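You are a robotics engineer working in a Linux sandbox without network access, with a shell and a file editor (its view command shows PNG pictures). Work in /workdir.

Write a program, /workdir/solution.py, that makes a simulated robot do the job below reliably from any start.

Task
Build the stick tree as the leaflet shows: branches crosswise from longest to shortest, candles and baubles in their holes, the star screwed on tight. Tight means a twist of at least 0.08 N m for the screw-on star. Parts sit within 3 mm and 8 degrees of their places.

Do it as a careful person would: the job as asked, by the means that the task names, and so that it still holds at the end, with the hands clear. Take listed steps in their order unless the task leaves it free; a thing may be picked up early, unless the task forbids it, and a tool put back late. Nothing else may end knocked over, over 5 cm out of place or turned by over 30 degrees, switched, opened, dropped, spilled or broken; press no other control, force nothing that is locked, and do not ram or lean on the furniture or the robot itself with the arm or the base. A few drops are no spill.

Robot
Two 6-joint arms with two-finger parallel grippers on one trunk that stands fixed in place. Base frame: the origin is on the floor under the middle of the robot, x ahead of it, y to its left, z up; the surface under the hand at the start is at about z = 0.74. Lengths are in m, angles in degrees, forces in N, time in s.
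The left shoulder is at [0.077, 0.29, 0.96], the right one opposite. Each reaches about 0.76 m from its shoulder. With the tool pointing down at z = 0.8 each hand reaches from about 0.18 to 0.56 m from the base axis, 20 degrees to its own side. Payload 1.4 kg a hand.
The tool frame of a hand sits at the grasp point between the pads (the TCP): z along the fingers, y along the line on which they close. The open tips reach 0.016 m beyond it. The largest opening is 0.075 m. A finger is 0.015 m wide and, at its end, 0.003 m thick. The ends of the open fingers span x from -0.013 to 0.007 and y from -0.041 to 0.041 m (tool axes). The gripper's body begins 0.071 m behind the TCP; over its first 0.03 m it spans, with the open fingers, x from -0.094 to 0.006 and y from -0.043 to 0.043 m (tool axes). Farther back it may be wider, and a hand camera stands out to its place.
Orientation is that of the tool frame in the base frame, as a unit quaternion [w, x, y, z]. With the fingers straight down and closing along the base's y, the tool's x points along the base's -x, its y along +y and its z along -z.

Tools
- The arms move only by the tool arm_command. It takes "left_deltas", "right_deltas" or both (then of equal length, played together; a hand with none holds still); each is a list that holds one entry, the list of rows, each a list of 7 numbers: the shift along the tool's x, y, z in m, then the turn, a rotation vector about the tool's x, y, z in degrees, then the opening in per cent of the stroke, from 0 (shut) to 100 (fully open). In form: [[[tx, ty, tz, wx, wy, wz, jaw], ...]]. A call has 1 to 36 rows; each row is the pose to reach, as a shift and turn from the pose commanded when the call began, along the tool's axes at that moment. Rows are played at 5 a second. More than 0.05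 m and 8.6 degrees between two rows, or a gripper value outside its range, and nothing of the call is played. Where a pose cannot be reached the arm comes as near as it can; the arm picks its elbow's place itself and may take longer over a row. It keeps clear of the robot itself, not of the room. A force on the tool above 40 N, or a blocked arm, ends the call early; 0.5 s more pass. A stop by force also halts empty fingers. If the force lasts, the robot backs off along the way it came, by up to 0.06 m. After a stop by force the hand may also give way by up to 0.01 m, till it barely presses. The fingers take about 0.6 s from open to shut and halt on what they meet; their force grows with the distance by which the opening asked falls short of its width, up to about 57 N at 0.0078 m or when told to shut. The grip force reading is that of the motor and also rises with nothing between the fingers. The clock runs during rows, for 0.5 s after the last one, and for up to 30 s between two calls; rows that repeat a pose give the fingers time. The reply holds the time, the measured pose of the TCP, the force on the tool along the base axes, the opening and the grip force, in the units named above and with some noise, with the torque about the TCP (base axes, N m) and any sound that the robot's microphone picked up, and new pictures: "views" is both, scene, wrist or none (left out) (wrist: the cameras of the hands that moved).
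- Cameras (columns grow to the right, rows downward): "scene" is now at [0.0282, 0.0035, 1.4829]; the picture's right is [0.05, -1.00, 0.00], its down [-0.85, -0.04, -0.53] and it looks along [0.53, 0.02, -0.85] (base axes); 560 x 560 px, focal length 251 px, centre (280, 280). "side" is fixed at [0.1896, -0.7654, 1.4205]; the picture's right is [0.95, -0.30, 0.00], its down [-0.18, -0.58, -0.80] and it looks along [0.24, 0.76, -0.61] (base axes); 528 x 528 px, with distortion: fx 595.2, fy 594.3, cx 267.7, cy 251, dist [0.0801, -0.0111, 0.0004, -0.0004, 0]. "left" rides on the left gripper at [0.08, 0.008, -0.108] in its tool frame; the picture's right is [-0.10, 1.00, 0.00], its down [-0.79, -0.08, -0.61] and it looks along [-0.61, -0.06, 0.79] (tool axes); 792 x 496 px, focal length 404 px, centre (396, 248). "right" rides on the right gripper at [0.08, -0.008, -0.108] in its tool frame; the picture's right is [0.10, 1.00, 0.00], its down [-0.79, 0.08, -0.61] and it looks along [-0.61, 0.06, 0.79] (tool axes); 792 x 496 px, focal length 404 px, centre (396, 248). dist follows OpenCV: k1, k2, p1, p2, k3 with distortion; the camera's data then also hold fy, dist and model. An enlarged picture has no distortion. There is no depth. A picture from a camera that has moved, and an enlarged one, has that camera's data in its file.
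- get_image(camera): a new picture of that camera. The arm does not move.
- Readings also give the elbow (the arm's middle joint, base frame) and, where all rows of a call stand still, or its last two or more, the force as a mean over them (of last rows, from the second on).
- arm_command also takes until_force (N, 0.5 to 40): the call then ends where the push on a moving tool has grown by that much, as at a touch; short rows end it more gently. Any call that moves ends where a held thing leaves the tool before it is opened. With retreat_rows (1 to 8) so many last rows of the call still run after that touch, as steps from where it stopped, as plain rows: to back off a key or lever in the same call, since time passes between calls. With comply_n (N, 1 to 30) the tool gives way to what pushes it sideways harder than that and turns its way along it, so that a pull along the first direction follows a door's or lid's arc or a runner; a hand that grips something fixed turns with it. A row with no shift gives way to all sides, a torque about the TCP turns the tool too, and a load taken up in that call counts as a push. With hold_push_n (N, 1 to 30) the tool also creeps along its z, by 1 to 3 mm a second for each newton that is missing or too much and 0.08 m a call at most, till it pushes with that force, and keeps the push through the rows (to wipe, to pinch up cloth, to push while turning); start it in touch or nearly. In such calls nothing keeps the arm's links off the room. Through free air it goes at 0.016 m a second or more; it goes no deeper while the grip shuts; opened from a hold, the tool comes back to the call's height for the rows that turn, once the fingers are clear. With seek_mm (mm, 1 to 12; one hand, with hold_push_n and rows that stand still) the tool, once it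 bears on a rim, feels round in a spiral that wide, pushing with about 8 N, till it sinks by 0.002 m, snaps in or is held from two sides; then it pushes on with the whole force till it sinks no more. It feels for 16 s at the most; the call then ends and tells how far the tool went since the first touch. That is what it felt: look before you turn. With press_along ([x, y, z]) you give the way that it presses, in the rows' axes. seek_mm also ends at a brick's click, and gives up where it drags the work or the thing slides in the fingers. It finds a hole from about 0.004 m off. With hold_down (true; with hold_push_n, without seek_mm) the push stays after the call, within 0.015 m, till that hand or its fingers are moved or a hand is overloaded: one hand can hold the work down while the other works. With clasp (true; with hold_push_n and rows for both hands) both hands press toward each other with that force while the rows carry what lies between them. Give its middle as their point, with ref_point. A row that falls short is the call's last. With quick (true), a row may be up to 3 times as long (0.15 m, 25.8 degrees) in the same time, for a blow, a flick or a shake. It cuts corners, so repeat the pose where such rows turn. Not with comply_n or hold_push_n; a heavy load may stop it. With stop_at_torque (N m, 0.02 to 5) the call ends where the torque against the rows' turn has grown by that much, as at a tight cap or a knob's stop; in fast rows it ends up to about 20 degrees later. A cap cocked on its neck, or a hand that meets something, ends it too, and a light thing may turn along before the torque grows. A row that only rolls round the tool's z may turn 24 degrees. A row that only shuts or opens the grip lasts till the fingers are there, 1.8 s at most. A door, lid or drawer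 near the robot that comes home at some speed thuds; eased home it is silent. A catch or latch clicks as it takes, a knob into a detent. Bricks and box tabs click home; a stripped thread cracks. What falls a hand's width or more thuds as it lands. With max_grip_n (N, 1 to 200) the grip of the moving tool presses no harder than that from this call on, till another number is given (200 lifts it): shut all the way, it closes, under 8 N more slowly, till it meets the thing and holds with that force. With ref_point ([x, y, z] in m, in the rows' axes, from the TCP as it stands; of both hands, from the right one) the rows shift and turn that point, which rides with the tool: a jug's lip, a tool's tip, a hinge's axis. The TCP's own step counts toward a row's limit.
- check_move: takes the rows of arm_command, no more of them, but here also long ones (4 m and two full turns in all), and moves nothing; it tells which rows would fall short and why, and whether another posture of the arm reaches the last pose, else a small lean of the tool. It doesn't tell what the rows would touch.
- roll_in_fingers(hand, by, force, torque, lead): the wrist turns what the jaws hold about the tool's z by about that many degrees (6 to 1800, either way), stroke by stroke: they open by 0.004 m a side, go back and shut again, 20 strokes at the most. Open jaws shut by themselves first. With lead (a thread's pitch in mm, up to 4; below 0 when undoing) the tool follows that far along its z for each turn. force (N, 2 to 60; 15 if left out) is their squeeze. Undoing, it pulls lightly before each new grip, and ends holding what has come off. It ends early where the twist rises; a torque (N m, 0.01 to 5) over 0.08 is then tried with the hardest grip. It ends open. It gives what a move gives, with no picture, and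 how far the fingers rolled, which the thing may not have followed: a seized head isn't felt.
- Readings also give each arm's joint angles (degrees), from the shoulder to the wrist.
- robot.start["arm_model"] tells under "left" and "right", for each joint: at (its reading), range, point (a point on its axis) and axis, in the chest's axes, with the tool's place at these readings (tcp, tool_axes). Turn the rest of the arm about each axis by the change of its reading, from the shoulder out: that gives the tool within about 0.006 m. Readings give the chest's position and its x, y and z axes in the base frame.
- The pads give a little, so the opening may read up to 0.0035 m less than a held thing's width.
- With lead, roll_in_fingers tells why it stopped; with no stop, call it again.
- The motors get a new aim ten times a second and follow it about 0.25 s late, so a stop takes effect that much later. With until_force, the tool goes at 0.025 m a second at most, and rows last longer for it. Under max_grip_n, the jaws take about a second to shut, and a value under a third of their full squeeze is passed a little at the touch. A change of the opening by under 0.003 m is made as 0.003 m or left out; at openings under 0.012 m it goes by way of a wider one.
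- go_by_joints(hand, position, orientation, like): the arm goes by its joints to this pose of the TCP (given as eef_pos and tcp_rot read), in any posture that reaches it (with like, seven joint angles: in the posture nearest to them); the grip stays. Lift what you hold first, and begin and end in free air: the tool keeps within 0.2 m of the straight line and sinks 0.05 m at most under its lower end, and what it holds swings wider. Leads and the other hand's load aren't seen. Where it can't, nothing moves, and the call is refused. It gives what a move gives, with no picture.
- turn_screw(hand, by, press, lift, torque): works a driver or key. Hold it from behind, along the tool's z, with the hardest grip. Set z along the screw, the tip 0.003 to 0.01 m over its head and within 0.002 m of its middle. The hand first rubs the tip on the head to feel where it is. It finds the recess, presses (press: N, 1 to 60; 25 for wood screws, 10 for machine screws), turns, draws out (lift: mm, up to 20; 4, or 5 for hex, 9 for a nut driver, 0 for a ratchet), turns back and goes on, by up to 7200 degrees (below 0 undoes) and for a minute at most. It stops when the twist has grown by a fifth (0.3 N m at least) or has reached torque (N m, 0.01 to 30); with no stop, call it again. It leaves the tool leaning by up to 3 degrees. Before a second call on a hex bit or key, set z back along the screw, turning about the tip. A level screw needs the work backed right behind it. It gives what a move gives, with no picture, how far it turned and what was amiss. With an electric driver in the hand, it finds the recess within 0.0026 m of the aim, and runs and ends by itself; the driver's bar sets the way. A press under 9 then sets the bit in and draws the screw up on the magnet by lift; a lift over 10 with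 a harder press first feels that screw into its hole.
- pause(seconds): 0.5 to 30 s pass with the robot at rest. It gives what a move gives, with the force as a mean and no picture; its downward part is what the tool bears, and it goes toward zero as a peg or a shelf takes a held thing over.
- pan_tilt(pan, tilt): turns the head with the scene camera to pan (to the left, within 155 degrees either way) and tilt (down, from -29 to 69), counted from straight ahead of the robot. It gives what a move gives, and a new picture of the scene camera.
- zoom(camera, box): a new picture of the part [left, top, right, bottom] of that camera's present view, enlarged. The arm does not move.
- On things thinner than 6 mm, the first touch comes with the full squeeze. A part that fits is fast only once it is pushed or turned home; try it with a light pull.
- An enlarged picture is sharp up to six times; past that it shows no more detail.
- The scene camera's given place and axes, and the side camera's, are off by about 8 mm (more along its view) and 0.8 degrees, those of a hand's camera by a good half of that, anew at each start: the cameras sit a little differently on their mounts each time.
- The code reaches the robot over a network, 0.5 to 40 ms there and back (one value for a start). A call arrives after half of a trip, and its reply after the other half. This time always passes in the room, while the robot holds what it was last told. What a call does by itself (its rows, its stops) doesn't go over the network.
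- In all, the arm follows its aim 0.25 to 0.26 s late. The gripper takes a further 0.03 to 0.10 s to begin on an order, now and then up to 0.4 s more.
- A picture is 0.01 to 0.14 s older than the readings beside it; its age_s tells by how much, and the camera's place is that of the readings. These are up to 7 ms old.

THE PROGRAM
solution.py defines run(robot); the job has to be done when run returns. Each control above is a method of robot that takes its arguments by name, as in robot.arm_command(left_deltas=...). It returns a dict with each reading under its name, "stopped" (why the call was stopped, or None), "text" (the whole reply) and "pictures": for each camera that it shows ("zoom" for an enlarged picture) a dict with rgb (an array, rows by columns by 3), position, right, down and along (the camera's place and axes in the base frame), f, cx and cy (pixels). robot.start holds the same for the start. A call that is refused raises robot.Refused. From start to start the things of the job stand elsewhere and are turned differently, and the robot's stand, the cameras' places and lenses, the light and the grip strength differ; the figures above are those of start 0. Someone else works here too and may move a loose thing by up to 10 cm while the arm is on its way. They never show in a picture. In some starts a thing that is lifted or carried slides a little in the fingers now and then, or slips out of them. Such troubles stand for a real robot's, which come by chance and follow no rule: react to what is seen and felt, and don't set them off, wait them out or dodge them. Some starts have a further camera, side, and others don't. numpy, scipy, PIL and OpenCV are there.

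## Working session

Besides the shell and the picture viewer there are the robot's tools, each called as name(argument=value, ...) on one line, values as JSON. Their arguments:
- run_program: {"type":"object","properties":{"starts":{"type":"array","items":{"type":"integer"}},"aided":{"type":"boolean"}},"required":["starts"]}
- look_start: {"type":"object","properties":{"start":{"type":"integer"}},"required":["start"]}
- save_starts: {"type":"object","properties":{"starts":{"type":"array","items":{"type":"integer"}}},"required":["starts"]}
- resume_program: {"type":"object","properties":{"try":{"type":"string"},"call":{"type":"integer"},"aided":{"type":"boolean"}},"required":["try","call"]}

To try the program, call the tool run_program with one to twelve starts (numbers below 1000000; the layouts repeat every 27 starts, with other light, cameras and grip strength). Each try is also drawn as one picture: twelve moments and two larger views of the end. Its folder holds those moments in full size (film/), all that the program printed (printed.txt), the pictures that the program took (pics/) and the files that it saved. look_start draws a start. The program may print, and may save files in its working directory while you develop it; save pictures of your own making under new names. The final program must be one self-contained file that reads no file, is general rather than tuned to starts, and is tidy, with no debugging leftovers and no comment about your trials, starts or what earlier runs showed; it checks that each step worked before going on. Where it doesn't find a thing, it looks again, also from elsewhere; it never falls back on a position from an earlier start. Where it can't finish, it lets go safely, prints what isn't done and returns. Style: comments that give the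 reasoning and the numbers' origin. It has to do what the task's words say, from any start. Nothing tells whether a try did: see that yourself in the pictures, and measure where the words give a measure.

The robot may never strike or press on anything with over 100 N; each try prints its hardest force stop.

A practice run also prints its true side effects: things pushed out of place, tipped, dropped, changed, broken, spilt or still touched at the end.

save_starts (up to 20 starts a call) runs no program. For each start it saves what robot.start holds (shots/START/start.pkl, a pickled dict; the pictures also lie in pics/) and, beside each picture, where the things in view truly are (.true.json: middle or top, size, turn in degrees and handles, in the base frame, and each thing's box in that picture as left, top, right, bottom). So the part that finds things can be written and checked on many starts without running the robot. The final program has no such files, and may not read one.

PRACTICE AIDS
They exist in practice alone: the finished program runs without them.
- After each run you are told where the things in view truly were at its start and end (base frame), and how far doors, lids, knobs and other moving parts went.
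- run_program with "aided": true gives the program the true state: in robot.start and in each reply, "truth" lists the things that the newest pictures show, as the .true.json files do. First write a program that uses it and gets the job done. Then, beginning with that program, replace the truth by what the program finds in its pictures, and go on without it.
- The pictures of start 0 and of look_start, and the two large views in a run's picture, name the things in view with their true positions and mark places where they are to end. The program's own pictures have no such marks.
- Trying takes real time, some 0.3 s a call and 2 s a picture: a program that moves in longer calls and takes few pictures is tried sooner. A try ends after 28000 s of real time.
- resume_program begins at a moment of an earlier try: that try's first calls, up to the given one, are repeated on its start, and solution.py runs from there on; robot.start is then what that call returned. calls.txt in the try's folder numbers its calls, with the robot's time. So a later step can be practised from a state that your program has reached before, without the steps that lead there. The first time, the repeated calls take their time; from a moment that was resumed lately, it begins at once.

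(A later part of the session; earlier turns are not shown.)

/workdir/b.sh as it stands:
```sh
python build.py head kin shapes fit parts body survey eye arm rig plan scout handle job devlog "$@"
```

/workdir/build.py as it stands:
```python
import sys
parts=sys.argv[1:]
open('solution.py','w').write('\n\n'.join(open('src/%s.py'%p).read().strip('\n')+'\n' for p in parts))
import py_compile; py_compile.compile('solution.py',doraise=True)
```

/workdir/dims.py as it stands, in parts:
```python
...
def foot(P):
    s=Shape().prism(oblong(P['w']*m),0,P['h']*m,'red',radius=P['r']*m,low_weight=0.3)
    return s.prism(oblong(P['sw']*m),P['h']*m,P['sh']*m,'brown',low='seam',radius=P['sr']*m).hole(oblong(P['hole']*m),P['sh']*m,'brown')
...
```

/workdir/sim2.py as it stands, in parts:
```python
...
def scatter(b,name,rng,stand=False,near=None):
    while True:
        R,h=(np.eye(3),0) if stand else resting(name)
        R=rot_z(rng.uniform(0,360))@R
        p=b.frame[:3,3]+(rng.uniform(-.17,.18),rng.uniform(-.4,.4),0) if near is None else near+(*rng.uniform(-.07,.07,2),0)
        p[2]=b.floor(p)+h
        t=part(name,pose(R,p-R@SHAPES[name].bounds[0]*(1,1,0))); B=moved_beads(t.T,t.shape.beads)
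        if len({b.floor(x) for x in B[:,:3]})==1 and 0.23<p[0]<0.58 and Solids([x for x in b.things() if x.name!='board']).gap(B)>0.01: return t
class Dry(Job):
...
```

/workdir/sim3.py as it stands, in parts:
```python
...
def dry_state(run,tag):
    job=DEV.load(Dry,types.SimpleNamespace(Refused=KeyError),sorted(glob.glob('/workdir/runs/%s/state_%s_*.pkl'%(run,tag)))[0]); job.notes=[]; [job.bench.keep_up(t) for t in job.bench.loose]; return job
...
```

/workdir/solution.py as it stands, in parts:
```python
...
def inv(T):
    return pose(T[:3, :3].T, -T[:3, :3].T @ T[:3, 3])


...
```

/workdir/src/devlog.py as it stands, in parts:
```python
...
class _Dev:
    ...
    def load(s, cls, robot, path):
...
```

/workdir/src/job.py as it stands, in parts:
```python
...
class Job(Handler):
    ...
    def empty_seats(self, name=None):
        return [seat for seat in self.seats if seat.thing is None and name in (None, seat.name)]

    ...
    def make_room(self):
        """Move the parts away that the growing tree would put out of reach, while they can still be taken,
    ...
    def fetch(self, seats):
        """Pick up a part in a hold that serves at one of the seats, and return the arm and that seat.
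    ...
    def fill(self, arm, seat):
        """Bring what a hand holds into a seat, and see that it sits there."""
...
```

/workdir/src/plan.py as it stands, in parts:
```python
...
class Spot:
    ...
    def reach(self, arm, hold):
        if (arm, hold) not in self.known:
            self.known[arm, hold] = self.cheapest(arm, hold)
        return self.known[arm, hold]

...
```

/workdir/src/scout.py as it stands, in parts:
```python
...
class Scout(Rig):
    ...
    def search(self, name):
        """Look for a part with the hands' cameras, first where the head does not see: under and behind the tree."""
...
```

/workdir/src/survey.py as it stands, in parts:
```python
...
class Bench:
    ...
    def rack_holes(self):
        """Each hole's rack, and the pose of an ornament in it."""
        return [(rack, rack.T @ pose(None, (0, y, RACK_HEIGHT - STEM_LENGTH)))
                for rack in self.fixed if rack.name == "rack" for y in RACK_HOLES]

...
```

```bash
cd /workdir && grep fetch tmp/grips.txt | sed 's/.*hold //; s/|.*gripped//' | awk '{g=$(NF-1); $(NF-1)=""; $NF=""; k=$0; gsub(/-0\./,"0.",k); n[k]++; if(g<0.0145)b[k]++} END{for(k in n)print n[k], b[k]+0, k}' | sort -rn | head -40; echo; awk '$(NF-1)<0.016' tmp/grips.txt | cut -c1-220
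cat > t160.py <<'E'
import json,numpy as np,sys
from solution import *
np.set_printoptions(precision=3,suppress=True)
for n in sys.argv[2:]:
    j=json.load(open(f'runs/{sys.argv[1]}/pics/{n}.json')); 
    j=j.get('camera',j) if isinstance(j.get('camera'),dict) else j
    R=np.array([j['right'],j['down'],j['along']]).T
    s=1 if 'left' in n else -1
    M=np.array([[-0.1*s,1,0],[-0.79,-0.08*s,-0.61],[-0.61,-0.06*s,0.79]]).T
    Rt=R@np.linalg.inv(M); p=np.array(j['position'])-Rt@[0.08,0.008*s,-0.108]
    print(n,'p',p,'z',Rt[:,2],'y',Rt[:,1],'x',Rt[:,0])
E
python t160.py 041_start153 544_right 546_right 596_right 598_right
```

```text
75 0 [-8. 0. 29.] [ 0.64 0. 0.77]  
21 0 [-6. 0. 32.] [ 0.54 0. 0.84]  
17 0 [-8. 0. 31.] [ 0.64 0. 0.77]  
16 0 [-9. 0. 30.] [ 0.77 0. 0.64]  
12 0 [-9. 0. 27.] [ 0.77 0. 0.64]  
7 0 [-7. 0. 32.] [ 0.54 0. 0.84]  
7 0 [-11. 0. 24.] [ 0.94 0. 0.34]  
5 1 [-5. 0. 33.] [ 0.42 0. 0.91]  
5 0 [-7. 0. 31.] [ 0.64 0. 0.77]  
5 0 [-10. 0. 27.] [ 0.94 0. 0.34]  
3 0 [-9. 1. 27.] [ 0.77 0. 0.64]  
3 0 [-9. -1. 27.] [ 0.77 0. 0.64]  
2 1 [-12. 0. 21.] [ 1. 0. 0.09]  
1 0 [-9. -1. 28.] [ 0.77 0. 0.64]  
1 0 [-2. 0. 32.] [ 0. 0. -1.]  
1 0 [-11. 1. 26.] [ 0.87 0. 0.5 ]  
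1 0 [-11. 0. 26.] [ 0.87 0. 0.5 ]  

030_start48/ [537] fetch bauble 13 right cost 7.7 play 0.002 0.004 hold [-5. -0. 33.] [ 0.42 0. -0.91] | [551] at grip [1.6 0.7 1.8] opening 0.0224 asked 0.023 | [552] gripped 0.0 0.019
032_start82/ [695] fetch bauble 15 right cost 14.9 play 0.008 0.0006 hold [-12. 0. 21.] [ 1. 0. -0.09] | [702] at grip [0.3 0.6 0.9] opening 0.0351 asked 0.035 | [703] gripped 0.0 0.019
544_right p [0.417 0.089 0.829] z [ 0.556  0.001 -0.834] y [0.747 0.431 0.497] x [-0.359  0.899 -0.239]
546_right p [0.428 0.089 0.807] z [ 0.56   0.033 -0.83 ] y [0.722 0.463 0.504] x [-0.401  0.882 -0.236]
596_right p [ 0.601 -0.213  0.823] z [ 0.35   0.476 -0.809] y [0.202 0.8   0.556] x [-0.912  0.358 -0.184]
598_right p [ 0.603 -0.196  0.803] z [ 0.288  0.507 -0.815] y [0.126 0.819 0.552] x [-0.947  0.261 -0.172]
```

```bash
cd /workdir && sed -n '541,556p;594,610p' runs/041_start153/calls.txt | tr '\n' ';'; grep -n "def set_jaw" -A14 src/rig.py; grep -n "def settle" -A32 src/rig.py
```

```text
541 930.8 s get_image;542 935.9 s arm_command;543 943.0 s arm_command;544 943.0 s get_image;545 944.6 s arm_command;546 944.7 s get_image;547 946.3 s arm_command;548 947.8 s arm_command;549 949.3 s arm_command;550 950.9 s arm_command;551 952.4 s arm_command;552 954.6 s arm_command;553 958.1 s arm_command;554 958.2 s zoom;555 958.2 s zoom;556 958.2 s zoom;594 1054.1 s get_image;595 1055.5 s arm_command;596 1055.5 s get_image;597 1055.6 s get_image;598 1057.0 s arm_command;599 1058.8 s arm_command;600 1060.9 s arm_command;601 1060.9 s get_image;602 1060.9 s get_image;603 1068.0 s arm_command;604 1070.2 s arm_command;605 1076.3 s arm_command;606 1081.0 s arm_command;607 1081.1 s zoom;608 1081.1 s zoom;609 1081.1 s zoom;610 1085.8 s zoom;171:    def set_jaw(self, arm, *openings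, **options):
172-        """Take the jaws through these openings, a row each."""
173-        rows = [[0, 0, 0, 0, 0, 0, 100 * min(1.0, max(0.0, opening / FULL_OPENING))] for opening in openings]
174-        arm.jaw = rows[-1][6] / 100 * FULL_OPENING
175-        self.check(self.note(self.robot.arm_command(**{arm.hand + "_deltas": [rows]}, **options)))
176-
177-    def covers(self, cameras=None):
178-        """What hides things: the robot and the leaflet. An arm goes along with its camera, if that is among `cameras`."""
179-        covers = self.bench.room[1:]
180-        for arm in self.arms.values():
181-            beads, camera = arm.beads(carried=arm.carried(held=False)), (cameras or {}).get(arm.hand)
182-            covers.append(Cover(moved_beads(camera.T @ inv(arm.tool() @ arm.mount), beads) if camera else beads, 0.002, camera))
183-        return covers
184-
185-    def hand_picture(self, arm):
156:    def settle(self, arm, T, point=(0, 0, 0), within=(0.001, 0.001, 0.001), tries=6, away=UP):
157-        """Bring a point of the tool to where it is at pose T, by the readings, in as many short run-ups as
158-        it takes. Returns what is still missing."""
159-        q = arm.solve_near(T, point)
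160-        if arm.room(q) < -5:
161-            raise Trouble(f"a pose is out of the {arm.hand} arm's reach")
162-        back = q + self.run_up(arm, q, away)
163-        for attempt in range(tries + 1):
164-            miss = apply(T, point) - apply(arm.tool(), point)
165-            DEV.say('   settle', (miss * 1000).round(1), 'back', (difference(arm.tool(back), T)[:3] * 1000).round(1) if not attempt else '')
166-            blocked = attempt > 0 and miss @ away < -0.008
167-            if attempt == tries or blocked or (abs(miss) < within).all() and gap(arm.tool(q), arm.tool())[1] < 1.2:
168-                return miss
169-            self.glide(arm, [back, back, q])
170-
171-    def set_jaw(self, arm, *openings, **options):
172-        """Take the jaws through these openings, a row each."""
173-        rows = [[0, 0, 0, 0, 0, 0, 100 * min(1.0, max(0.0, opening / FULL_OPENING))] for opening in openings]
174-        arm.jaw = rows[-1][6] / 100 * FULL_OPENING
175-        self.check(self.note(self.robot.arm_command(**{arm.hand + "_deltas": [rows]}, **options)))
176-
177-    def covers(self, cameras=None):
178-        """What hides things: the robot and the leaflet. An arm goes along with its camera, if that is among `cameras`."""
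179-        covers = self.bench.room[1:]
180-        for arm in self.arms.values():
181-            beads, camera = arm.beads(carried=arm.carried(held=False)), (cameras or {}).get(arm.hand)
182-            covers.append(Cover(moved_beads(camera.T @ inv(arm.tool() @ arm.mount), beads) if camera else beads, 0.002, camera))
183-        return covers
184-
185-    def hand_picture(self, arm):
186-        picture = self.robot.get_image(camera=arm.hand)["pictures"][arm.hand]
187-        arm.moved([], nearest_angles(arm.hand, told_pose(picture) @ inv(arm.told_mount), arm.read))
188-        return picture
```

```bash
cd /workdir && cat > solution.py <<'E'
import numpy as np, cv2
def run(robot):
    r = robot.start
    print('w', r.get('right_gripper_width'), r.get('right_eef_pos'))
    def shot(n):
        p = robot.zoom(camera='right', box=[296, 130, 556, 390])['pictures']['zoom']['rgb']
        cv2.imwrite('g%d.png' % n, p[:, :, ::-1])
    shot(0)
    w0 = robot.pause(seconds=0.5)['right_gripper_width']
    print(w0)
    for i, w in enumerate((0.024, 0.021, 0.017, 0.0)):
        r = robot.arm_command(right_deltas=[[[0, 0, 0, 0, 0, 0, w / 0.075 * 100]] * 2], max_grip_n=200)
        print(w, r['right_gripper_width'], r['right_finger_force'], r['right_eef_pos'])
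        shot(i + 1)
E
```

```text
(no output)
```

resume_program(try="041_start153", call=549, aided=true)

```text
start 153: the program ran to its end; ended at 954 s after 10 calls; force stops 0; side effects: none; picture: runs/042_start153/film.png
truly, at the start (base frame, m): square trunk rod middle [0.624, 0.025, 0.855], turned -90.0 degrees; tree branch middle [0.499, 0.212, 0.759], turned -90.0 degrees; tree branch middle [0.559, -0.312, 0.759], turned -90.0 degrees; tree branch middle [0.439, -0.312, 0.759], turned -90.0 degrees; tree branch middle [0.559, 0.212, 0.759], turned -90.0 degrees; tree branch middle [0.36, 0.05, 0.759], turned 131.0 degrees; tree branch middle [0.331, -0.172, 0.759], turned 123.0 degrees; tree branch middle [0.346, -0.295, 0.759], turned 7.0 degrees; tree branch middle [0.388, 0.176, 0.759], turned -57.0 degrees; wooden candle middle [0.622, 0.115, 0.783], turned -90.0 degrees; wooden candle middle [0.622, -0.215, 0.783], turned -90.0 degrees; wooden candle middle [0.622, 0.17, 0.783], turned -90.0 degrees; wooden candle middle [0.622, -0.27, 0.783], turned -90.0 degrees; wooden bauble middle [0.45, 0.085, 0.764], turned -122.0 degrees; wooden bauble middle [0.611, -0.18, 0.764], turned 83.0 degrees; wooden bauble middle [0.418, 0.322, 0.764], turned 50.0 degrees
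truly, at the end (base frame, m): square trunk rod middle [0.497, -0.049, 0.875], turned -92.0 degrees; tree branch middle [0.498, -0.049, 0.819], turned -95.0 degrees; tree branch middle [0.498, -0.049, 0.839], turned -4.0 degrees; tree branch middle [0.497, -0.049, 0.859], turned 86.0 degrees; tree branch middle [0.497, -0.049, 0.879], turned -3.0 degrees; tree branch middle [0.497, -0.049, 0.899], turned 89.0 degrees; tree branch middle [0.497, -0.049, 0.919], turned 179.0 degrees; tree branch middle [0.497, -0.049, 0.939], turned -91.0 degrees; tree branch middle [0.497, -0.049, 0.959], turned -3.0 degrees; wooden candle middle [0.488, -0.163, 0.848], turned -79.0 degrees; wooden candle middle [0.599, -0.057, 0.868], turned -16.0 degrees; wooden candle middle [0.507, 0.064, 0.848], turned -170.0 degrees; wooden candle middle [0.396, -0.042, 0.868], turned -95.0 degrees; wooden bauble middle [0.498, 0.014, 0.911], turned 164.0 degrees; wooden bauble middle [0.645, -0.16, 0.76], turned -1.0 degrees; wooden bauble middle [0.418, 0.322, 0.764], turned 50.0 degrees
w 0.0229 [0.6087, -0.1835, 0.7859]
0.0229
0.024 0.0229 0.1 [0.6085, -0.1836, 0.786]
0.021 0.02 0.0 [0.6088, -0.1838, 0.7858]
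0.017 0.0169 0.0 [0.6084, -0.1842, 0.7856]
0.0 0.0 41.1 [0.6085, -0.1844, 0.7856]
```

```bash
cd /workdir && cp v_041.py tmp/keep041.py && python -c "
import cv2,numpy as np
I=[cv2.resize(cv2.imread('runs/042_start153/g%d.png'%i),(380,380)) for i in (0,2,3,4)]
cv2.imwrite('tmp/a.png',np.hstack(I))"
```

```text
(no output)
```

View /workdir/tmp/a.png

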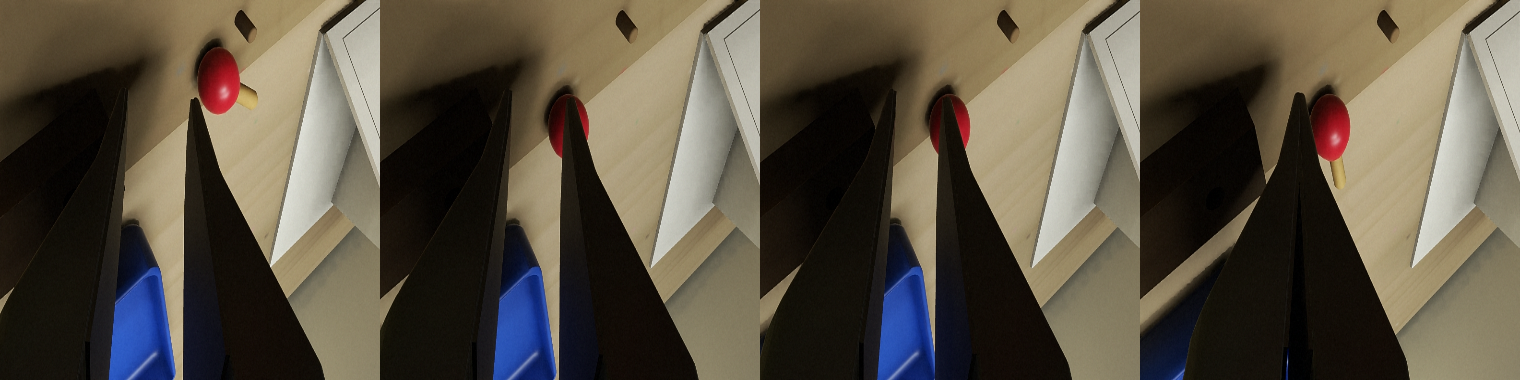

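```bash
cd /workdir && sed -n '485,506p' runs/041_start153/calls.txt | tr '\n' ';'; echo; grep fetch tmp/grips.txt | sed 's/.*play \([0-9.]*\) .*gripped/\1/' | awk '{n[$1]++; if($2<0.0145)b[$1]++} END{for(k in n)print k,n[k],b[k]+0}'; grep fetch tmp/grips.txt | grep "play 0.002\|play 0.0006 " | cut -c1-200; sed -n 95,156p src/rig.py
```

```text
485 810.6 s get_image;486 812.2 s arm_command;487 813.5 s arm_command;488 815.6 s arm_command;489 815.6 s get_image;490 815.7 s get_image;491 822.3 s arm_command;492 830.6 s arm_command;493 832.1 s arm_command;494 832.2 s get_image;495 833.9 s arm_command;496 833.9 s get_image;497 835.6 s arm_command;498 837.1 s arm_command;499 838.6 s arm_command;500 840.2 s arm_command;501 841.9 s arm_command;502 843.9 s arm_command;503 846.0 s arm_command;504 854.4 s arm_command;505 854.4 s zoom;506 854.5 s zoom;
0.008 165 1
0.002 3 1
0.004 14 0
030_start34/ [518] fetch bauble 16 right cost 6.4 play 0.002 0.008 hold [-9. -1. 27.] [ 0.77 0. -0.64] | [526] at grip [-0.7 0.3 0.1] opening 0.0229 asked 0.023 | [527] gripped 0.0167 0.019
030_start48/ [537] fetch bauble 13 right cost 7.7 play 0.002 0.004 hold [-5. -0. 33.] [ 0.42 0. -0.91] | [551] at grip [1.6 0.7 1.8] opening 0.0224 asked 0.023 | [552] gripped 0.0 0.019
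030_start54/ [536] fetch bauble 15 right cost 12.1 play 0.002 0.008 hold [-5. 0. 33.] [ 0.42 0. -0.91] | [544] at grip [-0. -0.4 -1.4] opening 0.0235 asked 0.023 | [545] gripped 0.0166 0.019
            going = np.where(way != 0, way, going)
            turning = np.where((q - turning) * going > 0, q, turning)
            aims.append(q - arm.model[LASH] * np.where(going != 0, going, arm.lash) + arm.lead(going, q, step)
                        - push * jacobian(arm.hand, q)[2] / STIFFNESS)
        reply = self.play(arm, aims + 2 * aims[-1:], **options)
        if free:
            # A joint that had hardly any way to go at the end may not have moved at all.
            run_up = ((path[-1] - np.array([start] + path)[-5:]) * going).max(0)
            going = going * (run_up > 1.5 * np.sqrt(np.diag(arm.scatter(arm.read))))
            arm.lash = np.where(going != 0, going, arm.lash)
            arm.learn_lag(going, abs(arm.read - start).max(), steps[-1])
        return reply

    def obstacles(self, arm, but=()):
        return Solids(self.bench.things(but) + self.bench.room, self.other(arm).beads())

    def travel(self, arm, goal, jaw=None):
        """Go through free air to true joint angles, the slower the closer things are."""
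        solids = Solids(self.bench.things() + self.bench.room + [self.bench.carpet], self.other(arm).berth())
        carried = arm.carried(None if jaw is None else max(jaw, arm.opening))
        way = None
        for margin, tries in () if goal is None else ((0.022, 120), (0.01, 300), (0.004, 600)):
            way = way or find_way(arm, carried, goal, solids, margin + arm.unsure, tries, self.rng)
        if way is None:
            raise Trouble(f"no free way for the {arm.hand} arm")
        path, step = [], 0.008
        for a, b in zip(way, way[1:]):
            s = 0.0
            while s < 1:
                beads = arm.beads(a + s * (b - a), carried)
                rate = max(100 * np.linalg.norm(arm.beads(a + (s + 0.01) * (b - a), carried) - beads, axis=1).max(), 1e-6)
                step = min(0.045, step + 0.015, 0.006 + 0.6 * max(solids.gap(beads), 0), 0.01 + 0.5 * (1 - s) * rate)
                s = min(1.0, s + step / rate)
                path.append(a + s * (b - a))
        self.glide(arm, path, jaw=jaw)
        DEV.say('travel', arm.hand, len(path), 'rows, miss', (difference(arm.tool(), arm.tool(goal))[:3] * 1000).round(1), np.degrees(arm.q - goal).round(2), arm.held and arm.held.name)

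    def line(self, arm, T, step=0.01, **options):
        """Take the tool straight to a pose."""
        start = arm.tool()
        far, turn = gap(start, T)
        n = 1 + int(max(far, turn / 400) / step)
        path = [arm.solve_near(blend(start, T, (i + 1) / n)) for i in range(n)]
        if min(arm.room(q) for q in path) < -5:
            raise Trouble(f"a straight way is out of the {arm.hand} arm's reach")
        return self.glide(arm, path, **options)

    def run_up(self, arm, q, away=UP):
        """A small step back from joint angles q, toward `away`, from which every joint has a way to go.

        Each command lands with a scatter that the joints share. It cancels at the tool only if all of them
        move; with one of them stuck, the others put the tool some millimetres off."""
        J = jacobian(arm.hand, q)
        steps = np.random.default_rng(0).normal(size=(3000, 6)) * (1, 1, 1, 2, 2, 2) + (*away, 0, 0, 0)
        backs = steps @ np.linalg.pinv(J, 0.01).T
        backs *= (2.2 * np.sqrt(np.diag(arm.scatter(q))) / abs(backs)).max(1, keepdims=True)
        steps = backs @ J.T
        along = np.maximum(steps[:, :3] @ away, 0.001)
        aside = np.linalg.norm(steps[:, :3] - along[:, None] * away, axis=1)
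        return backs[np.argmin(aside + 0.25 * along + 0.05 * np.linalg.norm(steps[:, 3:], axis=1))]

    def settle(self, arm, T, point=(0, 0, 0), within=(0.001, 0.001, 0.001), tries=6, away=UP):
```

resume_program(try="041_start153", call=499)

```text
start 153: the program ran to its end; ended at 844 s after 10 calls; force stops 0; side effects: none; picture: runs/043_start153/film.png
truly, at the start (base frame, m): square trunk rod middle [0.624, 0.025, 0.855], turned -90.0 degrees; tree branch middle [0.499, 0.212, 0.759], turned -90.0 degrees; tree branch middle [0.559, -0.312, 0.759], turned -90.0 degrees; tree branch middle [0.439, -0.312, 0.759], turned -90.0 degrees; tree branch middle [0.559, 0.212, 0.759], turned -90.0 degrees; tree branch middle [0.36, 0.05, 0.759], turned 131.0 degrees; tree branch middle [0.331, -0.172, 0.759], turned 123.0 degrees; tree branch middle [0.346, -0.295, 0.759], turned 7.0 degrees; tree branch middle [0.388, 0.176, 0.759], turned -57.0 degrees; wooden candle middle [0.622, 0.115, 0.783], turned -90.0 degrees; wooden candle middle [0.622, -0.215, 0.783], turned -90.0 degrees; wooden candle middle [0.622, 0.17, 0.783], turned -90.0 degrees; wooden candle middle [0.622, -0.27, 0.783], turned -90.0 degrees; wooden bauble middle [0.45, 0.085, 0.764], turned -122.0 degrees; wooden bauble middle [0.611, -0.18, 0.764], turned 83.0 degrees; wooden bauble middle [0.418, 0.322, 0.764], turned 50.0 degrees
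truly, at the end (base frame, m): square trunk rod middle [0.497, -0.049, 0.875], turned -92.0 degrees; tree branch middle [0.498, -0.049, 0.819], turned -95.0 degrees; tree branch middle [0.497, -0.049, 0.839], turned -4.0 degrees; tree branch middle [0.497, -0.049, 0.859], turned 86.0 degrees; tree branch middle [0.497, -0.049, 0.879], turned -3.0 degrees; tree branch middle [0.497, -0.049, 0.899], turned 87.0 degrees; tree branch middle [0.497, -0.048, 0.919], turned 178.0 degrees; tree branch middle [0.496, -0.048, 0.939], turned -92.0 degrees; tree branch middle [0.497, -0.048, 0.959], turned -3.0 degrees; wooden candle middle [0.488, -0.163, 0.848], turned -79.0 degrees; wooden candle middle [0.599, -0.057, 0.868], turned -16.0 degrees; wooden candle middle [0.507, 0.064, 0.848], turned -170.0 degrees; wooden candle middle [0.396, -0.042, 0.868], turned -95.0 degrees; wooden bauble middle [0.455, 0.081, 0.757], turned -67.0 degrees; wooden bauble middle [0.611, -0.18, 0.764], turned 83.0 degrees; wooden bauble middle [0.418, 0.322, 0.764], turned 50.0 degrees
w 0.0268 [0.4427, 0.0937, 0.7896]
0.0268
0.024 0.0237 0.1 [0.4416, 0.0927, 0.7881]
0.021 0.0208 0.1 [0.4417, 0.0926, 0.7881]
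0.017 0.0166 0.0 [0.4417, 0.0926, 0.7882]
0.0 0.0 40.3 [0.4417, 0.0926, 0.7882]
```

```bash
cd /workdir && cp v_041.py solution.py && python -c "
import cv2,numpy as np
I=[cv2.resize(cv2.imread('runs/043_start153/g%d.png'%i),(380,380)) for i in (0,4)]
I=[cv2.resize(cv2.imread('runs/041_start153/pics/%d_right.png'%i)[130:390,296:556],(380,380),interpolation=cv2.INTER_CUBIC) for i in (546,598)]+I
cv2.imwrite('tmp/a.png',np.hstack(I))"
```

```text
(no output)
```

View /workdir/tmp/a.png

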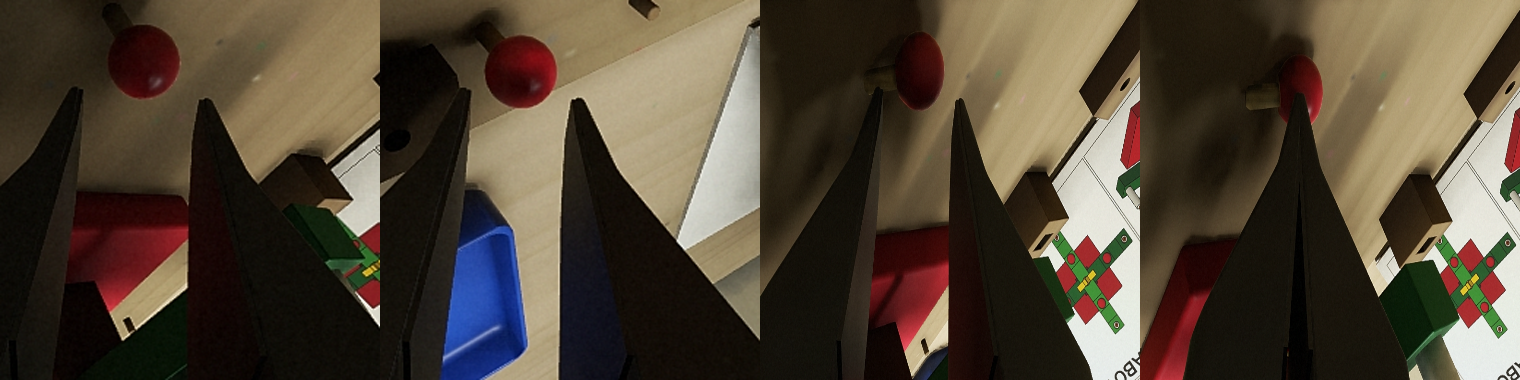

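```bash
cd /workdir
cat sim2.py sim3.py; grep -n "def floor" -A12 src/survey.py; grep -n "def rack_holes" -A8 src/survey.py; grep -n "def resting" -A22 src/*.py | cut -d- -f3- | head -40; grep -n "def tool_axes" -A8 src/*.py
```

```text
"""offline: the planning logic alone, on the saved layouts"""
from rp import *
import time, io
def layout(s,rng):
    T={}
    for c in ('scene','left','right','side'):
        try: d=json.load(open(f'shots/{s}/pics/000_{c}.true.json'))
        except: continue
        for t in d['things']: T[(t['name'],tuple(t['centre']))]=t
    T=list(T.values()); rod=[t for t in T if 'rod' in t['name']][0]
    F=pose(None,np.array([*rod['centre'][:2],0.749])-[0.125,0.075,0]); b=Bench(F); b.room.append(leaflet_card(F@{**pickle.load(open('tmp/cards.pkl','rb')),23:pose(None,(.25,.2,-.009)),25:pose(None,(.24,.2,-.009))}[s%27]))
    b.loose.append(part('rod',b.fixed[0].T.copy()))
    for i in (0,1,6,7): b.loose.append(part('candle',b.rack_holes()[i][1]))
    for t in T:
        c=np.array(t['centre'])
        if 'branch' in t['name']:
            k=int(np.argmin(abs(np.array(BRANCH_LENGTHS)-t['size'][0]))); R=rot_z(t['yaw'])
            if t['tilt']>1: R=max((R@rot(np.radians(t['tilt'])*np.array([np.cos(a),np.sin(a),0])) for a in np.radians(np.arange(0,360,3))),key=lambda R:Solids([b.fixed[3],b.room[0]]).gap(moved_beads(pose(R,c),SHAPES['branch %d'%(k+1)].beads)))
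            b.loose.append(part('branch %d'%(k+1),pose(R,c)))
        if 'bauble' in t['name']:
            R,h=resting('bauble') if t['tilt']>30 else (np.eye(3),0)
            R=rot_z(rng.uniform(0,360))@R; p=c-R[:,2]*0.0155; p[2]=b.floor(c)+h
            b.loose.append(part('bauble',pose(R,p)))
    for name in b.missing(KIT): b.loose.append(scatter(b,name,rng,name=='bauble'))
    return b
def scatter(b,name,rng,stand=False,near=None):
    while True:
        R,h=(np.eye(3),0) if stand else resting(name)
        R=rot_z(rng.uniform(0,360))@R
        p=b.frame[:3,3]+(rng.uniform(-.17,.18),rng.uniform(-.4,.4),0) if near is None else near+(*rng.uniform(-.07,.07,2),0)
        p[2]=b.floor(p)+h
        t=part(name,pose(R,p-R@SHAPES[name].bounds[0]*(1,1,0))); B=moved_beads(t.T,t.shape.beads)
        if len({b.floor(x) for x in B[:,:3]})==1 and 0.23<p[0]<0.58 and Solids([x for x in b.things() if x.name!='board']).gap(B)>0.01: return t
class Dry(Job):
    def __init__(s,start,bench):
        s.robot=types.SimpleNamespace(start=start,Refused=KeyError); Job.__init__(s,s.robot); s.bench=bench; s.notes=[]
    def pick(s,thing,reach):
        s.taken_from=thing.T; s.bench.loose.remove(thing); reach.arm.held=thing; reach.arm.grip=inv(reach.hold.T); reach.arm.opening=reach.hold.width-0.001
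    def put_down(s,arm,T,rack):
        t=arm.held; r=s.resting_spot(t,T,rack).cheapest(arm,s.present_hold(arm),MEASURED); assert r
        arm.held=None; t.T=r.T if not rack else pose(r.T[:3,:3],T[:3,3]); t.T=pose(t.T[:3,:3],T[:3,3]); s.bench.loose.append(t); s.notes.append('mv:'+t.name.replace('branch ','b')+('R' if rack else ''))
    def fill(s,arm,seat):
        r=s.spot_of(seat,s.solids()).cheapest(arm,s.present_hold(arm),MEASURED); assert r
        if r.cost>4: s.notes.append('%d:%.0f'%(s.seats.index(seat),r.cost))
        t,arm.held=arm.held,None; s.take_in(seat,t,seat.pose(s.bench.foot))
def dry(s,seed,mess=0):
    rng=np.random.default_rng(seed); job=Dry(pickle.load(open(f'shots/{s}/start.pkl','rb')),layout(s,rng)); t0=time.time(); worst=0
    try:
        while job.empty_seats():
            t1=time.time(); name=job.empty_seats()[0].name
            if rng.random()<mess and name!='rod':
                t=[t for t in job.bench.loose if t.name==name][0]; job.bench.loose.remove(t)
                job.bench.loose.append(scatter(job.bench,name,rng,near=t.p.copy())); job.notes.append('!'+name.replace('branch ','b'))
            job.make_room(); job.fill(*job.fetch(job.empty_seats(name))); worst=max(worst,time.time()-t1)
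        res='ok'
    except Trouble as t:
        res='FAIL %s %s'%(t,[(x.p-job.bench.foot.p).round(3).tolist()+[round(heading(x.T[:,2] if x.T[2,2]<.8 else x.T[:,0]))] for x in job.bench.loose if x.name==name]); pickle.dump((s,job.bench.frame,[(x.name,x.T) for x in job.bench.loose],[x.thing is not None for x in job.seats]),open('tmp/fail_%d_%d.pkl'%(s,seed),'wb'))
    print(s,job.bench.foot.p[:2].round(2),res,' '.join(job.notes),'%.0f s (%.0f)'%(time.time()-t0,worst),flush=True)
if __name__=='__main__':
    DEV.out=io.StringIO()
    for s in eval(sys.argv[1]): dry(s,s+int(sys.argv[2]),float(sys.argv[3]))
def failed(s,seed):
    s,frame,loose,filled=pickle.load(open('tmp/fail_%d_%d.pkl'%(s,seed),'rb'))
    job=Dry(pickle.load(open(f'shots/{s}/start.pkl','rb')),Bench(frame)); job.bench.loose=[part(n,T) for n,T in loose]
    for seat,f in zip(job.seats,filled):
        if f: job.take_in(seat,part(seat.name,seat.pose(job.bench.foot)),seat.pose(job.bench.foot))
    return job
def desc(tool):
    z=tool[:3,2]; return 'az%4.0f p%3.0f ytilt%3.0f'%(wrap(heading(tool[:3,1])-90),np.degrees(np.arccos(-z[2]))*(-1 if tool[2,0]>0.01 else 1),np.degrees(np.arcsin(tool[2,1])))
def why(job,spot,n=6):
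    """least tight options, with the bead that is tightest"""
    R=[]
    for hold in holds(spot.name):
        for arm in job.arms.values():
            for T,rank in spot.poses:
                tool=T@hold.T
                if tool[2,2]>0.2: continue
                qs=[arm.solve(x) for x in (tool,stand_off(tool),shifted(tool,spot.lift*UP))]; room=min(map(arm.room,qs))
                if room<-2: continue
                carried=hand_beads(arm.hand,hold.width+0.0012); worst=None
                    B=arm.beads(q,carried); t=arm.tool(q); need=np.minimum(0.0008+0.035*np.linalg.norm(B[:,:3]-t[:3,3],axis=1),0.01); g=spot.solids[arm.hand].gaps(B); i=np.argmin(g/need)
                    if worst is None or g[i]/need[i]<worst[0]: worst=(g[i]/need[i],k,g[i],(apply(inv(t),B[i,:3])*1000).round(),B[i,:3].round(3))
                R.append((min(worst[0],room/6),arm.hand,desc(tool),'room %.0f'%room,'hc %.1f rank %d'%(hold.cost,rank),(hold.T[:3,3]*1000).round(),'g/need %.2f at%d gap %.4f'%worst[:3],worst[3],worst[4],np.degrees(qs[int(np.argmin([arm.room(q) for q in qs]))]).round()))
    for r in sorted(R,key=lambda r:-r[0])[:n]: print('  ',*r[1:])
"""sim3.py TAG RUN... : dry planner from saved states"""
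from sim2 import *
def dry_state(run,tag):
    job=DEV.load(Dry,types.SimpleNamespace(Refused=KeyError),sorted(glob.glob('/workdir/runs/%s/state_%s_*.pkl'%(run,tag)))[0]); job.notes=[]; [job.bench.keep_up(t) for t in job.bench.loose]; return job
if __name__=='__main__':
  DEV.out=io.StringIO()
  for run in sys.argv[2:]:
    job=dry_state(run,sys.argv[1]); t0=time.time()
    try:
        while job.empty_seats():
            name=job.empty_seats()[0].name
            if not any(t.name==name for t in job.bench.loose): job.notes.append('none'); job.take_in(job.empty_seats()[0],part(name,np.eye(4)),job.empty_seats()[0].pose(job.bench.foot)); continue
            job.make_room(); job.fill(*job.fetch(job.empty_seats(name)))
        res='ok'
    except Trouble as t: res='FAIL %s'%t
    print(run,res,' '.join(job.notes),'%.0f s'%(time.time()-t0),flush=True)
142:    def floor(self, p):
143-        """The height of the board or table under a point."""
144-        x, y, _ = apply(inv(self.frame), p)
145-        return BOARD_TOP if -0.170 < x < 0.149 and abs(y) < 0.4 else BOARD_TOP - BOARD_HEIGHT
146-
147-    def tops(self):
148-        """The heights of all that a part may have dropped onto, from the top down, and a test for such a place."""
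149-        things = [self.room[0], self.foot] + self.fixed[1:] + [t for t in self.built if t.name.startswith("branch")]
150-        heights = [-BOARD_HEIGHT, 0, RACK_HEIGHT, PLATE_HEIGHT] + [SOCKET_TOP + (i + 1) * BRANCH_HEIGHT for i in range(len(things) - 5)]
151-        solids = Solids(things)
152-        return [BOARD_TOP + h for h in heights[::-1]], lambda p, top: 0 < solids.gap(specks((*p[:2], top + 0.005))) < 0.008
153-
154-    def on_floor(self, view, uv, height):
169:    def rack_holes(self):
170-        """Each hole's rack, and the pose of an ornament in it."""
171-        return [(rack, rack.T @ pose(None, (0, y, RACK_HEIGHT - STEM_LENGTH)))
172-                for rack in self.fixed if rack.name == "rack" for y in RACK_HOLES]
173-
174-    def unexplained(self, view, mask, least, covers, grounds=("board",)):
175-        """Patches in a mask, of at least `least` square metres, that no known thing but the `grounds` accounts for."""
176-        found = []
177-        for pixels in patches(mask & ~silhouettes(view, [t for t in self.things() if not t.name.startswith(grounds)], 2), 12):
src/handle.py:222:    def resting_spot(self, thing, T, rack, heights=None):
        solids, heights = self.solids([thing]), heights or (0, 0.003, 0.007)[:2 + (thing.name != "bauble")]
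        if rack:
            return hole_spot(thing.name, T, solids)
        return Spot(thing.name, [shifted(T, h * UP) for h in heights], LIFT, solids)

    def put_down(self, arm, T, rack, spot=None):
        """Leave what a hand holds at one of its free poses."""
        thing, spot = arm.held, spot or self.resting_spot(arm.held, T, rack)
        if rack:
            reach, _ = self.stick_in(arm, spot, rack, inv(rack.T) @ T)
        else:
            reach, _ = self.carry(arm, spot, T[:3, 3] + np.outer((0.03, 0.05, 0.07), UP))
            self.line(arm, shifted(reach.T, 0.006 * UP) @ inv(arm.grip), 0.008)
            self.line(arm, shifted(reach.T, -0.002 * UP) @ inv(arm.grip), 0.003, free=False)
        self.let_go(reach)
        thing.T = pose(reach.T[:3, :3], T[:3, 3])
        thing.doubt = SEATED if rack else afresh(thing)
        thing.found_from = arm.camera().p if thing.name == "bauble" and not rack else None
        self.bench.loose.append(thing)
        self.look([arm])
        DEV.say('put down', thing.name, 'score %.2f' % thing.score, 'off %.4f %.1f' % gap(thing.T, reach.T), 'rack' if rack else '')


src/parts.py:119:def resting(name, tilt=75):
    """A turn in which a part rests on a level top, and how high its origin is then. At a tilt of 75 degrees
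    a bauble lies on its ball and the end of its stem."""
    tilt = np.radians(tilt)
    return {"rod": (LYING, ROD_WIDTH / 2), "candle": (LYING, CANDLE_WIDTH / 2),
            "bauble": (rot([0, tilt, 0]), BALL_RADIUS - BALL_CENTRE * math.cos(tilt)),
            "star": (LYING @ rot_z(90), SLEEVE_WIDTH / 2)}.get(name, (np.eye(3), BRANCH_HEIGHT / 2))


def fixtures(frame):
    """The rod's holder, the racks and the board, in the frame of the place where the foot is set out."""
    def at(x, y):
        return frame @ pose(None, (x, y, 0))

    rack = block_shape(0.027, 0.205, RACK_HEIGHT, RACK_HOLES)
    board = Shape().prism(oblong(0.319, 0.800), -BOARD_HEIGHT, 0, "wood", low=None).box((0.319, 0.800), -0.03, 0)
src/kin.py:87:def tool_axes(azimuth, pitch):
src/kin.py-88-    """Fingers that close level and lean by `pitch` from straight down toward `azimuth`."""
src/kin.py-89-    c, s = np.cos(np.radians(pitch)), np.sin(np.radians(pitch))
src/kin.py-90-    return rot_z(azimuth) @ np.array([[-c, 0, s], [0, 1, 0], [-s, 0, -c]])
src/kin.py-91-
src/kin.py-92-
src/kin.py-93-# ---------------------------------------------------------------- the arms' geometry
src/kin.py-94-# Link sizes from robot.start["arm_model"]. Joint angles are in radians and, for both arms alike,
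src/kin.py-95-# zero with the upper arm upright, the forearm level and the fingers straight down.
```

```bash
cd /workdir && cat > t161.py <<'E'
import glob,re,numpy as np
R=[]
for f in sorted(glob.glob('runs/0[34][012]_start*/dev.txt')):
    L=open(f).read().split('\n')
    for i,l in enumerate(L):
        if 'at grip' in l:
            j=i-1; S=[]
            while 'settle' in L[j]:
                S.append(L[j]); j-=1
                if re.search(r'back \[',S[-1]): break
            v=[np.array(re.findall(r'\[([-\d. ]+)\]',s)[1].split(),float) for s in S]
            b=np.array(re.findall(r'\[([-\d. ]+)\]',S[-1])[2].split(),float)
            k=j
            while k and not re.search(r'\] (fetch|shift) ',L[k]): k-=1
            R.append((L[k].split()[2],' 13 ' in L[k],max(map(np.linalg.norm,v)),len(v),np.linalg.norm(b)))
for name in ('bauble','candle'):
  for far in (False,True):
    A=np.array([r[2:] for r in R if r[0]==name and r[1]==far])
    if len(A): print(name,far,len(A),'miss',np.percentile(A[:,0],(50,90,97,100)).round(1),'n',A[:,1].mean().round(1),'back',np.percentile(A[:,2],(50,90,100)).round(1))
E
python t161.py; ls runs/040_start119/ | tr '\n' ' '; ls -d runs/03[012]_* runs/040_* | sed 's/runs.//' | tr '\n' ' '
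```

```text
bauble False 183 miss [ 5.1  6.3  6.9 10.1] n 2.3 back [1.9 3.4 5.6]
bauble True 48 miss [5.2 6.1 6.5 8.4] n 2.3 back [2.4 4.9 5.6]
candle False 195 miss [5.2 6.2 6.7 7.5] n 2.4 back [1.9 3.9 5.4]
calls.txt dev.txt film film.png log00.pkl log01.pkl pics printed.txt solution.py state_awake_49.pkl state_end_985.pkl state_n10_467.pkl state_n11_492.pkl state_n12_517.pkl state_n13_548.pkl state_n14_582.pkl state_n15_615.pkl state_n16_646.pkl state_n17_675.pkl state_n18_734.pkl state_n18_943.pkl state_n1_105.pkl state_n2_141.pkl state_n3_239.pkl state_n4_268.pkl state_n5_298.pkl state_n6_326.pkl state_n7_355.pkl state_n8_393.pkl state_n9_443.pkl 030_start33 030_start34 030_start35 030_start40 030_start41 030_start42 030_start43 030_start48 030_start49 030_start53 030_start54 030_start57 031_start39 031_start45 031_start55 031_start58 031_start59 031_start63 031_start67 031_start70 031_start73 031_start75 031_start78 031_start79 032_start101 032_start104 032_start79 032_start80 032_start82 032_start84 032_start86 032_start87 032_start88 032_start91 032_start92 032_start99 040_start119 040_start120 040_start121 040_start124 040_start125 040_start128 040_start129 040_start130 040_start132 040_start147 040_start148 040_start151 
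```

```bash
cd /workdir && export OMP_NUM_THREADS=1 && cp -r src src_bak18 && sh b.sh xa && head -5 rp.py && cat > t162.py <<'E'
"""t162.py part seed : bauble stage from saved states; seed>0 moves every bauble by up to 7 cm"""
from sim3 import *
DEV.out=io.StringIO()
RUNS=[d[5:] for d in sorted(glob.glob('runs/03[01]_*')+glob.glob('runs/040_*')+['runs/032_start99','runs/032_start79']) if glob.glob(d+'/state_n13_*')]
old=Dry.pick
def pick(s,thing,reach):
    if thing.name=='bauble' and thing.T[2,2]>0.9 and thing.p[2]<0.76 and min(np.linalg.norm((T[:3,3]-thing.p)[:2]) for _,T in s.bench.rack_holes())>0.008 and reach.play<0.007: s.notes.append('NARROW%.0f'%(reach.play*1000))
    s.picks=getattr(s,'picks',0)+1
    old(s,thing,reach)
Dry.pick=pick
def one(run,seed):
    job=dry_state(run,'n13'); b=job.bench; t0=time.time(); rng=np.random.default_rng(seed*100+RUNS.index(run))
    for t in [t for t in b.loose if t.name=='bauble'][:2 if seed else 0]:
        b.loose.remove(t); b.loose.append(scatter(b,'bauble',rng,True,near=np.minimum(t.p,(0.56,1,1))))
    try:
        while job.empty_seats('bauble'):
            if not any(t.name=='bauble' for t in b.loose): job.notes.append('none'); break
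            job.make_room(); job.fill(*job.fetch(job.empty_seats('bauble')))
        res='ok'
    except Trouble as t: res='FAIL %s %s'%(t,[(x.p-b.foot.p).round(3).tolist() for x in b.loose if x.name=='bauble'])
    return run,res,getattr(job,'picks',0),job.notes,time.time()-t0
if __name__=='__main__':
    R=[one(r,int(seed)) for seed in sys.argv[2:] for r in RUNS[int(sys.argv[1])::2]]
    for r in R:
        if r[1]!='ok' or 'NARROW' in ' '.join(r[3]): print(r[0],r[1],r[2],' '.join(r[3]),'%.0f s'%r[4])
    print(len(R),'cases','picks',sum(r[2] for r in R),'time %.0f'%sum(r[4] for r in R))
E
(timeout 560 python t162.py 0 0 1 > tmp/o0.txt 2>&1 & timeout 560 python t162.py 1 0 1 > tmp/o1.txt 2>&1; wait); cat tmp/o0.txt tmp/o1.txt
```

```text
"""replay helpers: a fake robot that answers picture calls from a log"""
from dv import *
import types
load_src('head','kin','shapes','fit','parts','body','survey','eye','arm','rig','plan','scout','handle','job','devlog',g=globals())
DEV.out=sys.stdout
030_start54 ok 4 13:4 NARROW1 NARROW4 7 s
040_start124 ok 4 13:5 NARROW4 7 s
040_start130 ok 4 NARROW4 9 s
030_start35 FAIL there is no way to take the bauble [[-0.078, 0.019, -0.0]] 3  31 s
030_start54 ok 5 13:4 NARROW1 mv:bauble 15 s
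040_start124 ok 4 13:5 15:7 NARROW4 12 s
040_start151 ok 4 14:8 13:7 NARROW4 9 s
36 cases picks 154 time 427
030_start34 ok 4 NARROW4 16 s
031_start45 ok 4 13:7 NARROW4 5 s
030_start48 FAIL there is no way to take the bauble [[0.006, 0.131, -0.0]] 3  13 s
031_start70 ok 4 13:7 NARROW4 7 s
040_start119 ok 4 NARROW2 7 s
040_start129 FAIL there is no way to take the bauble [[0.177, -0.198, -0.009]] 3 NARROW2 17 s
34 cases picks 138 time 336
```

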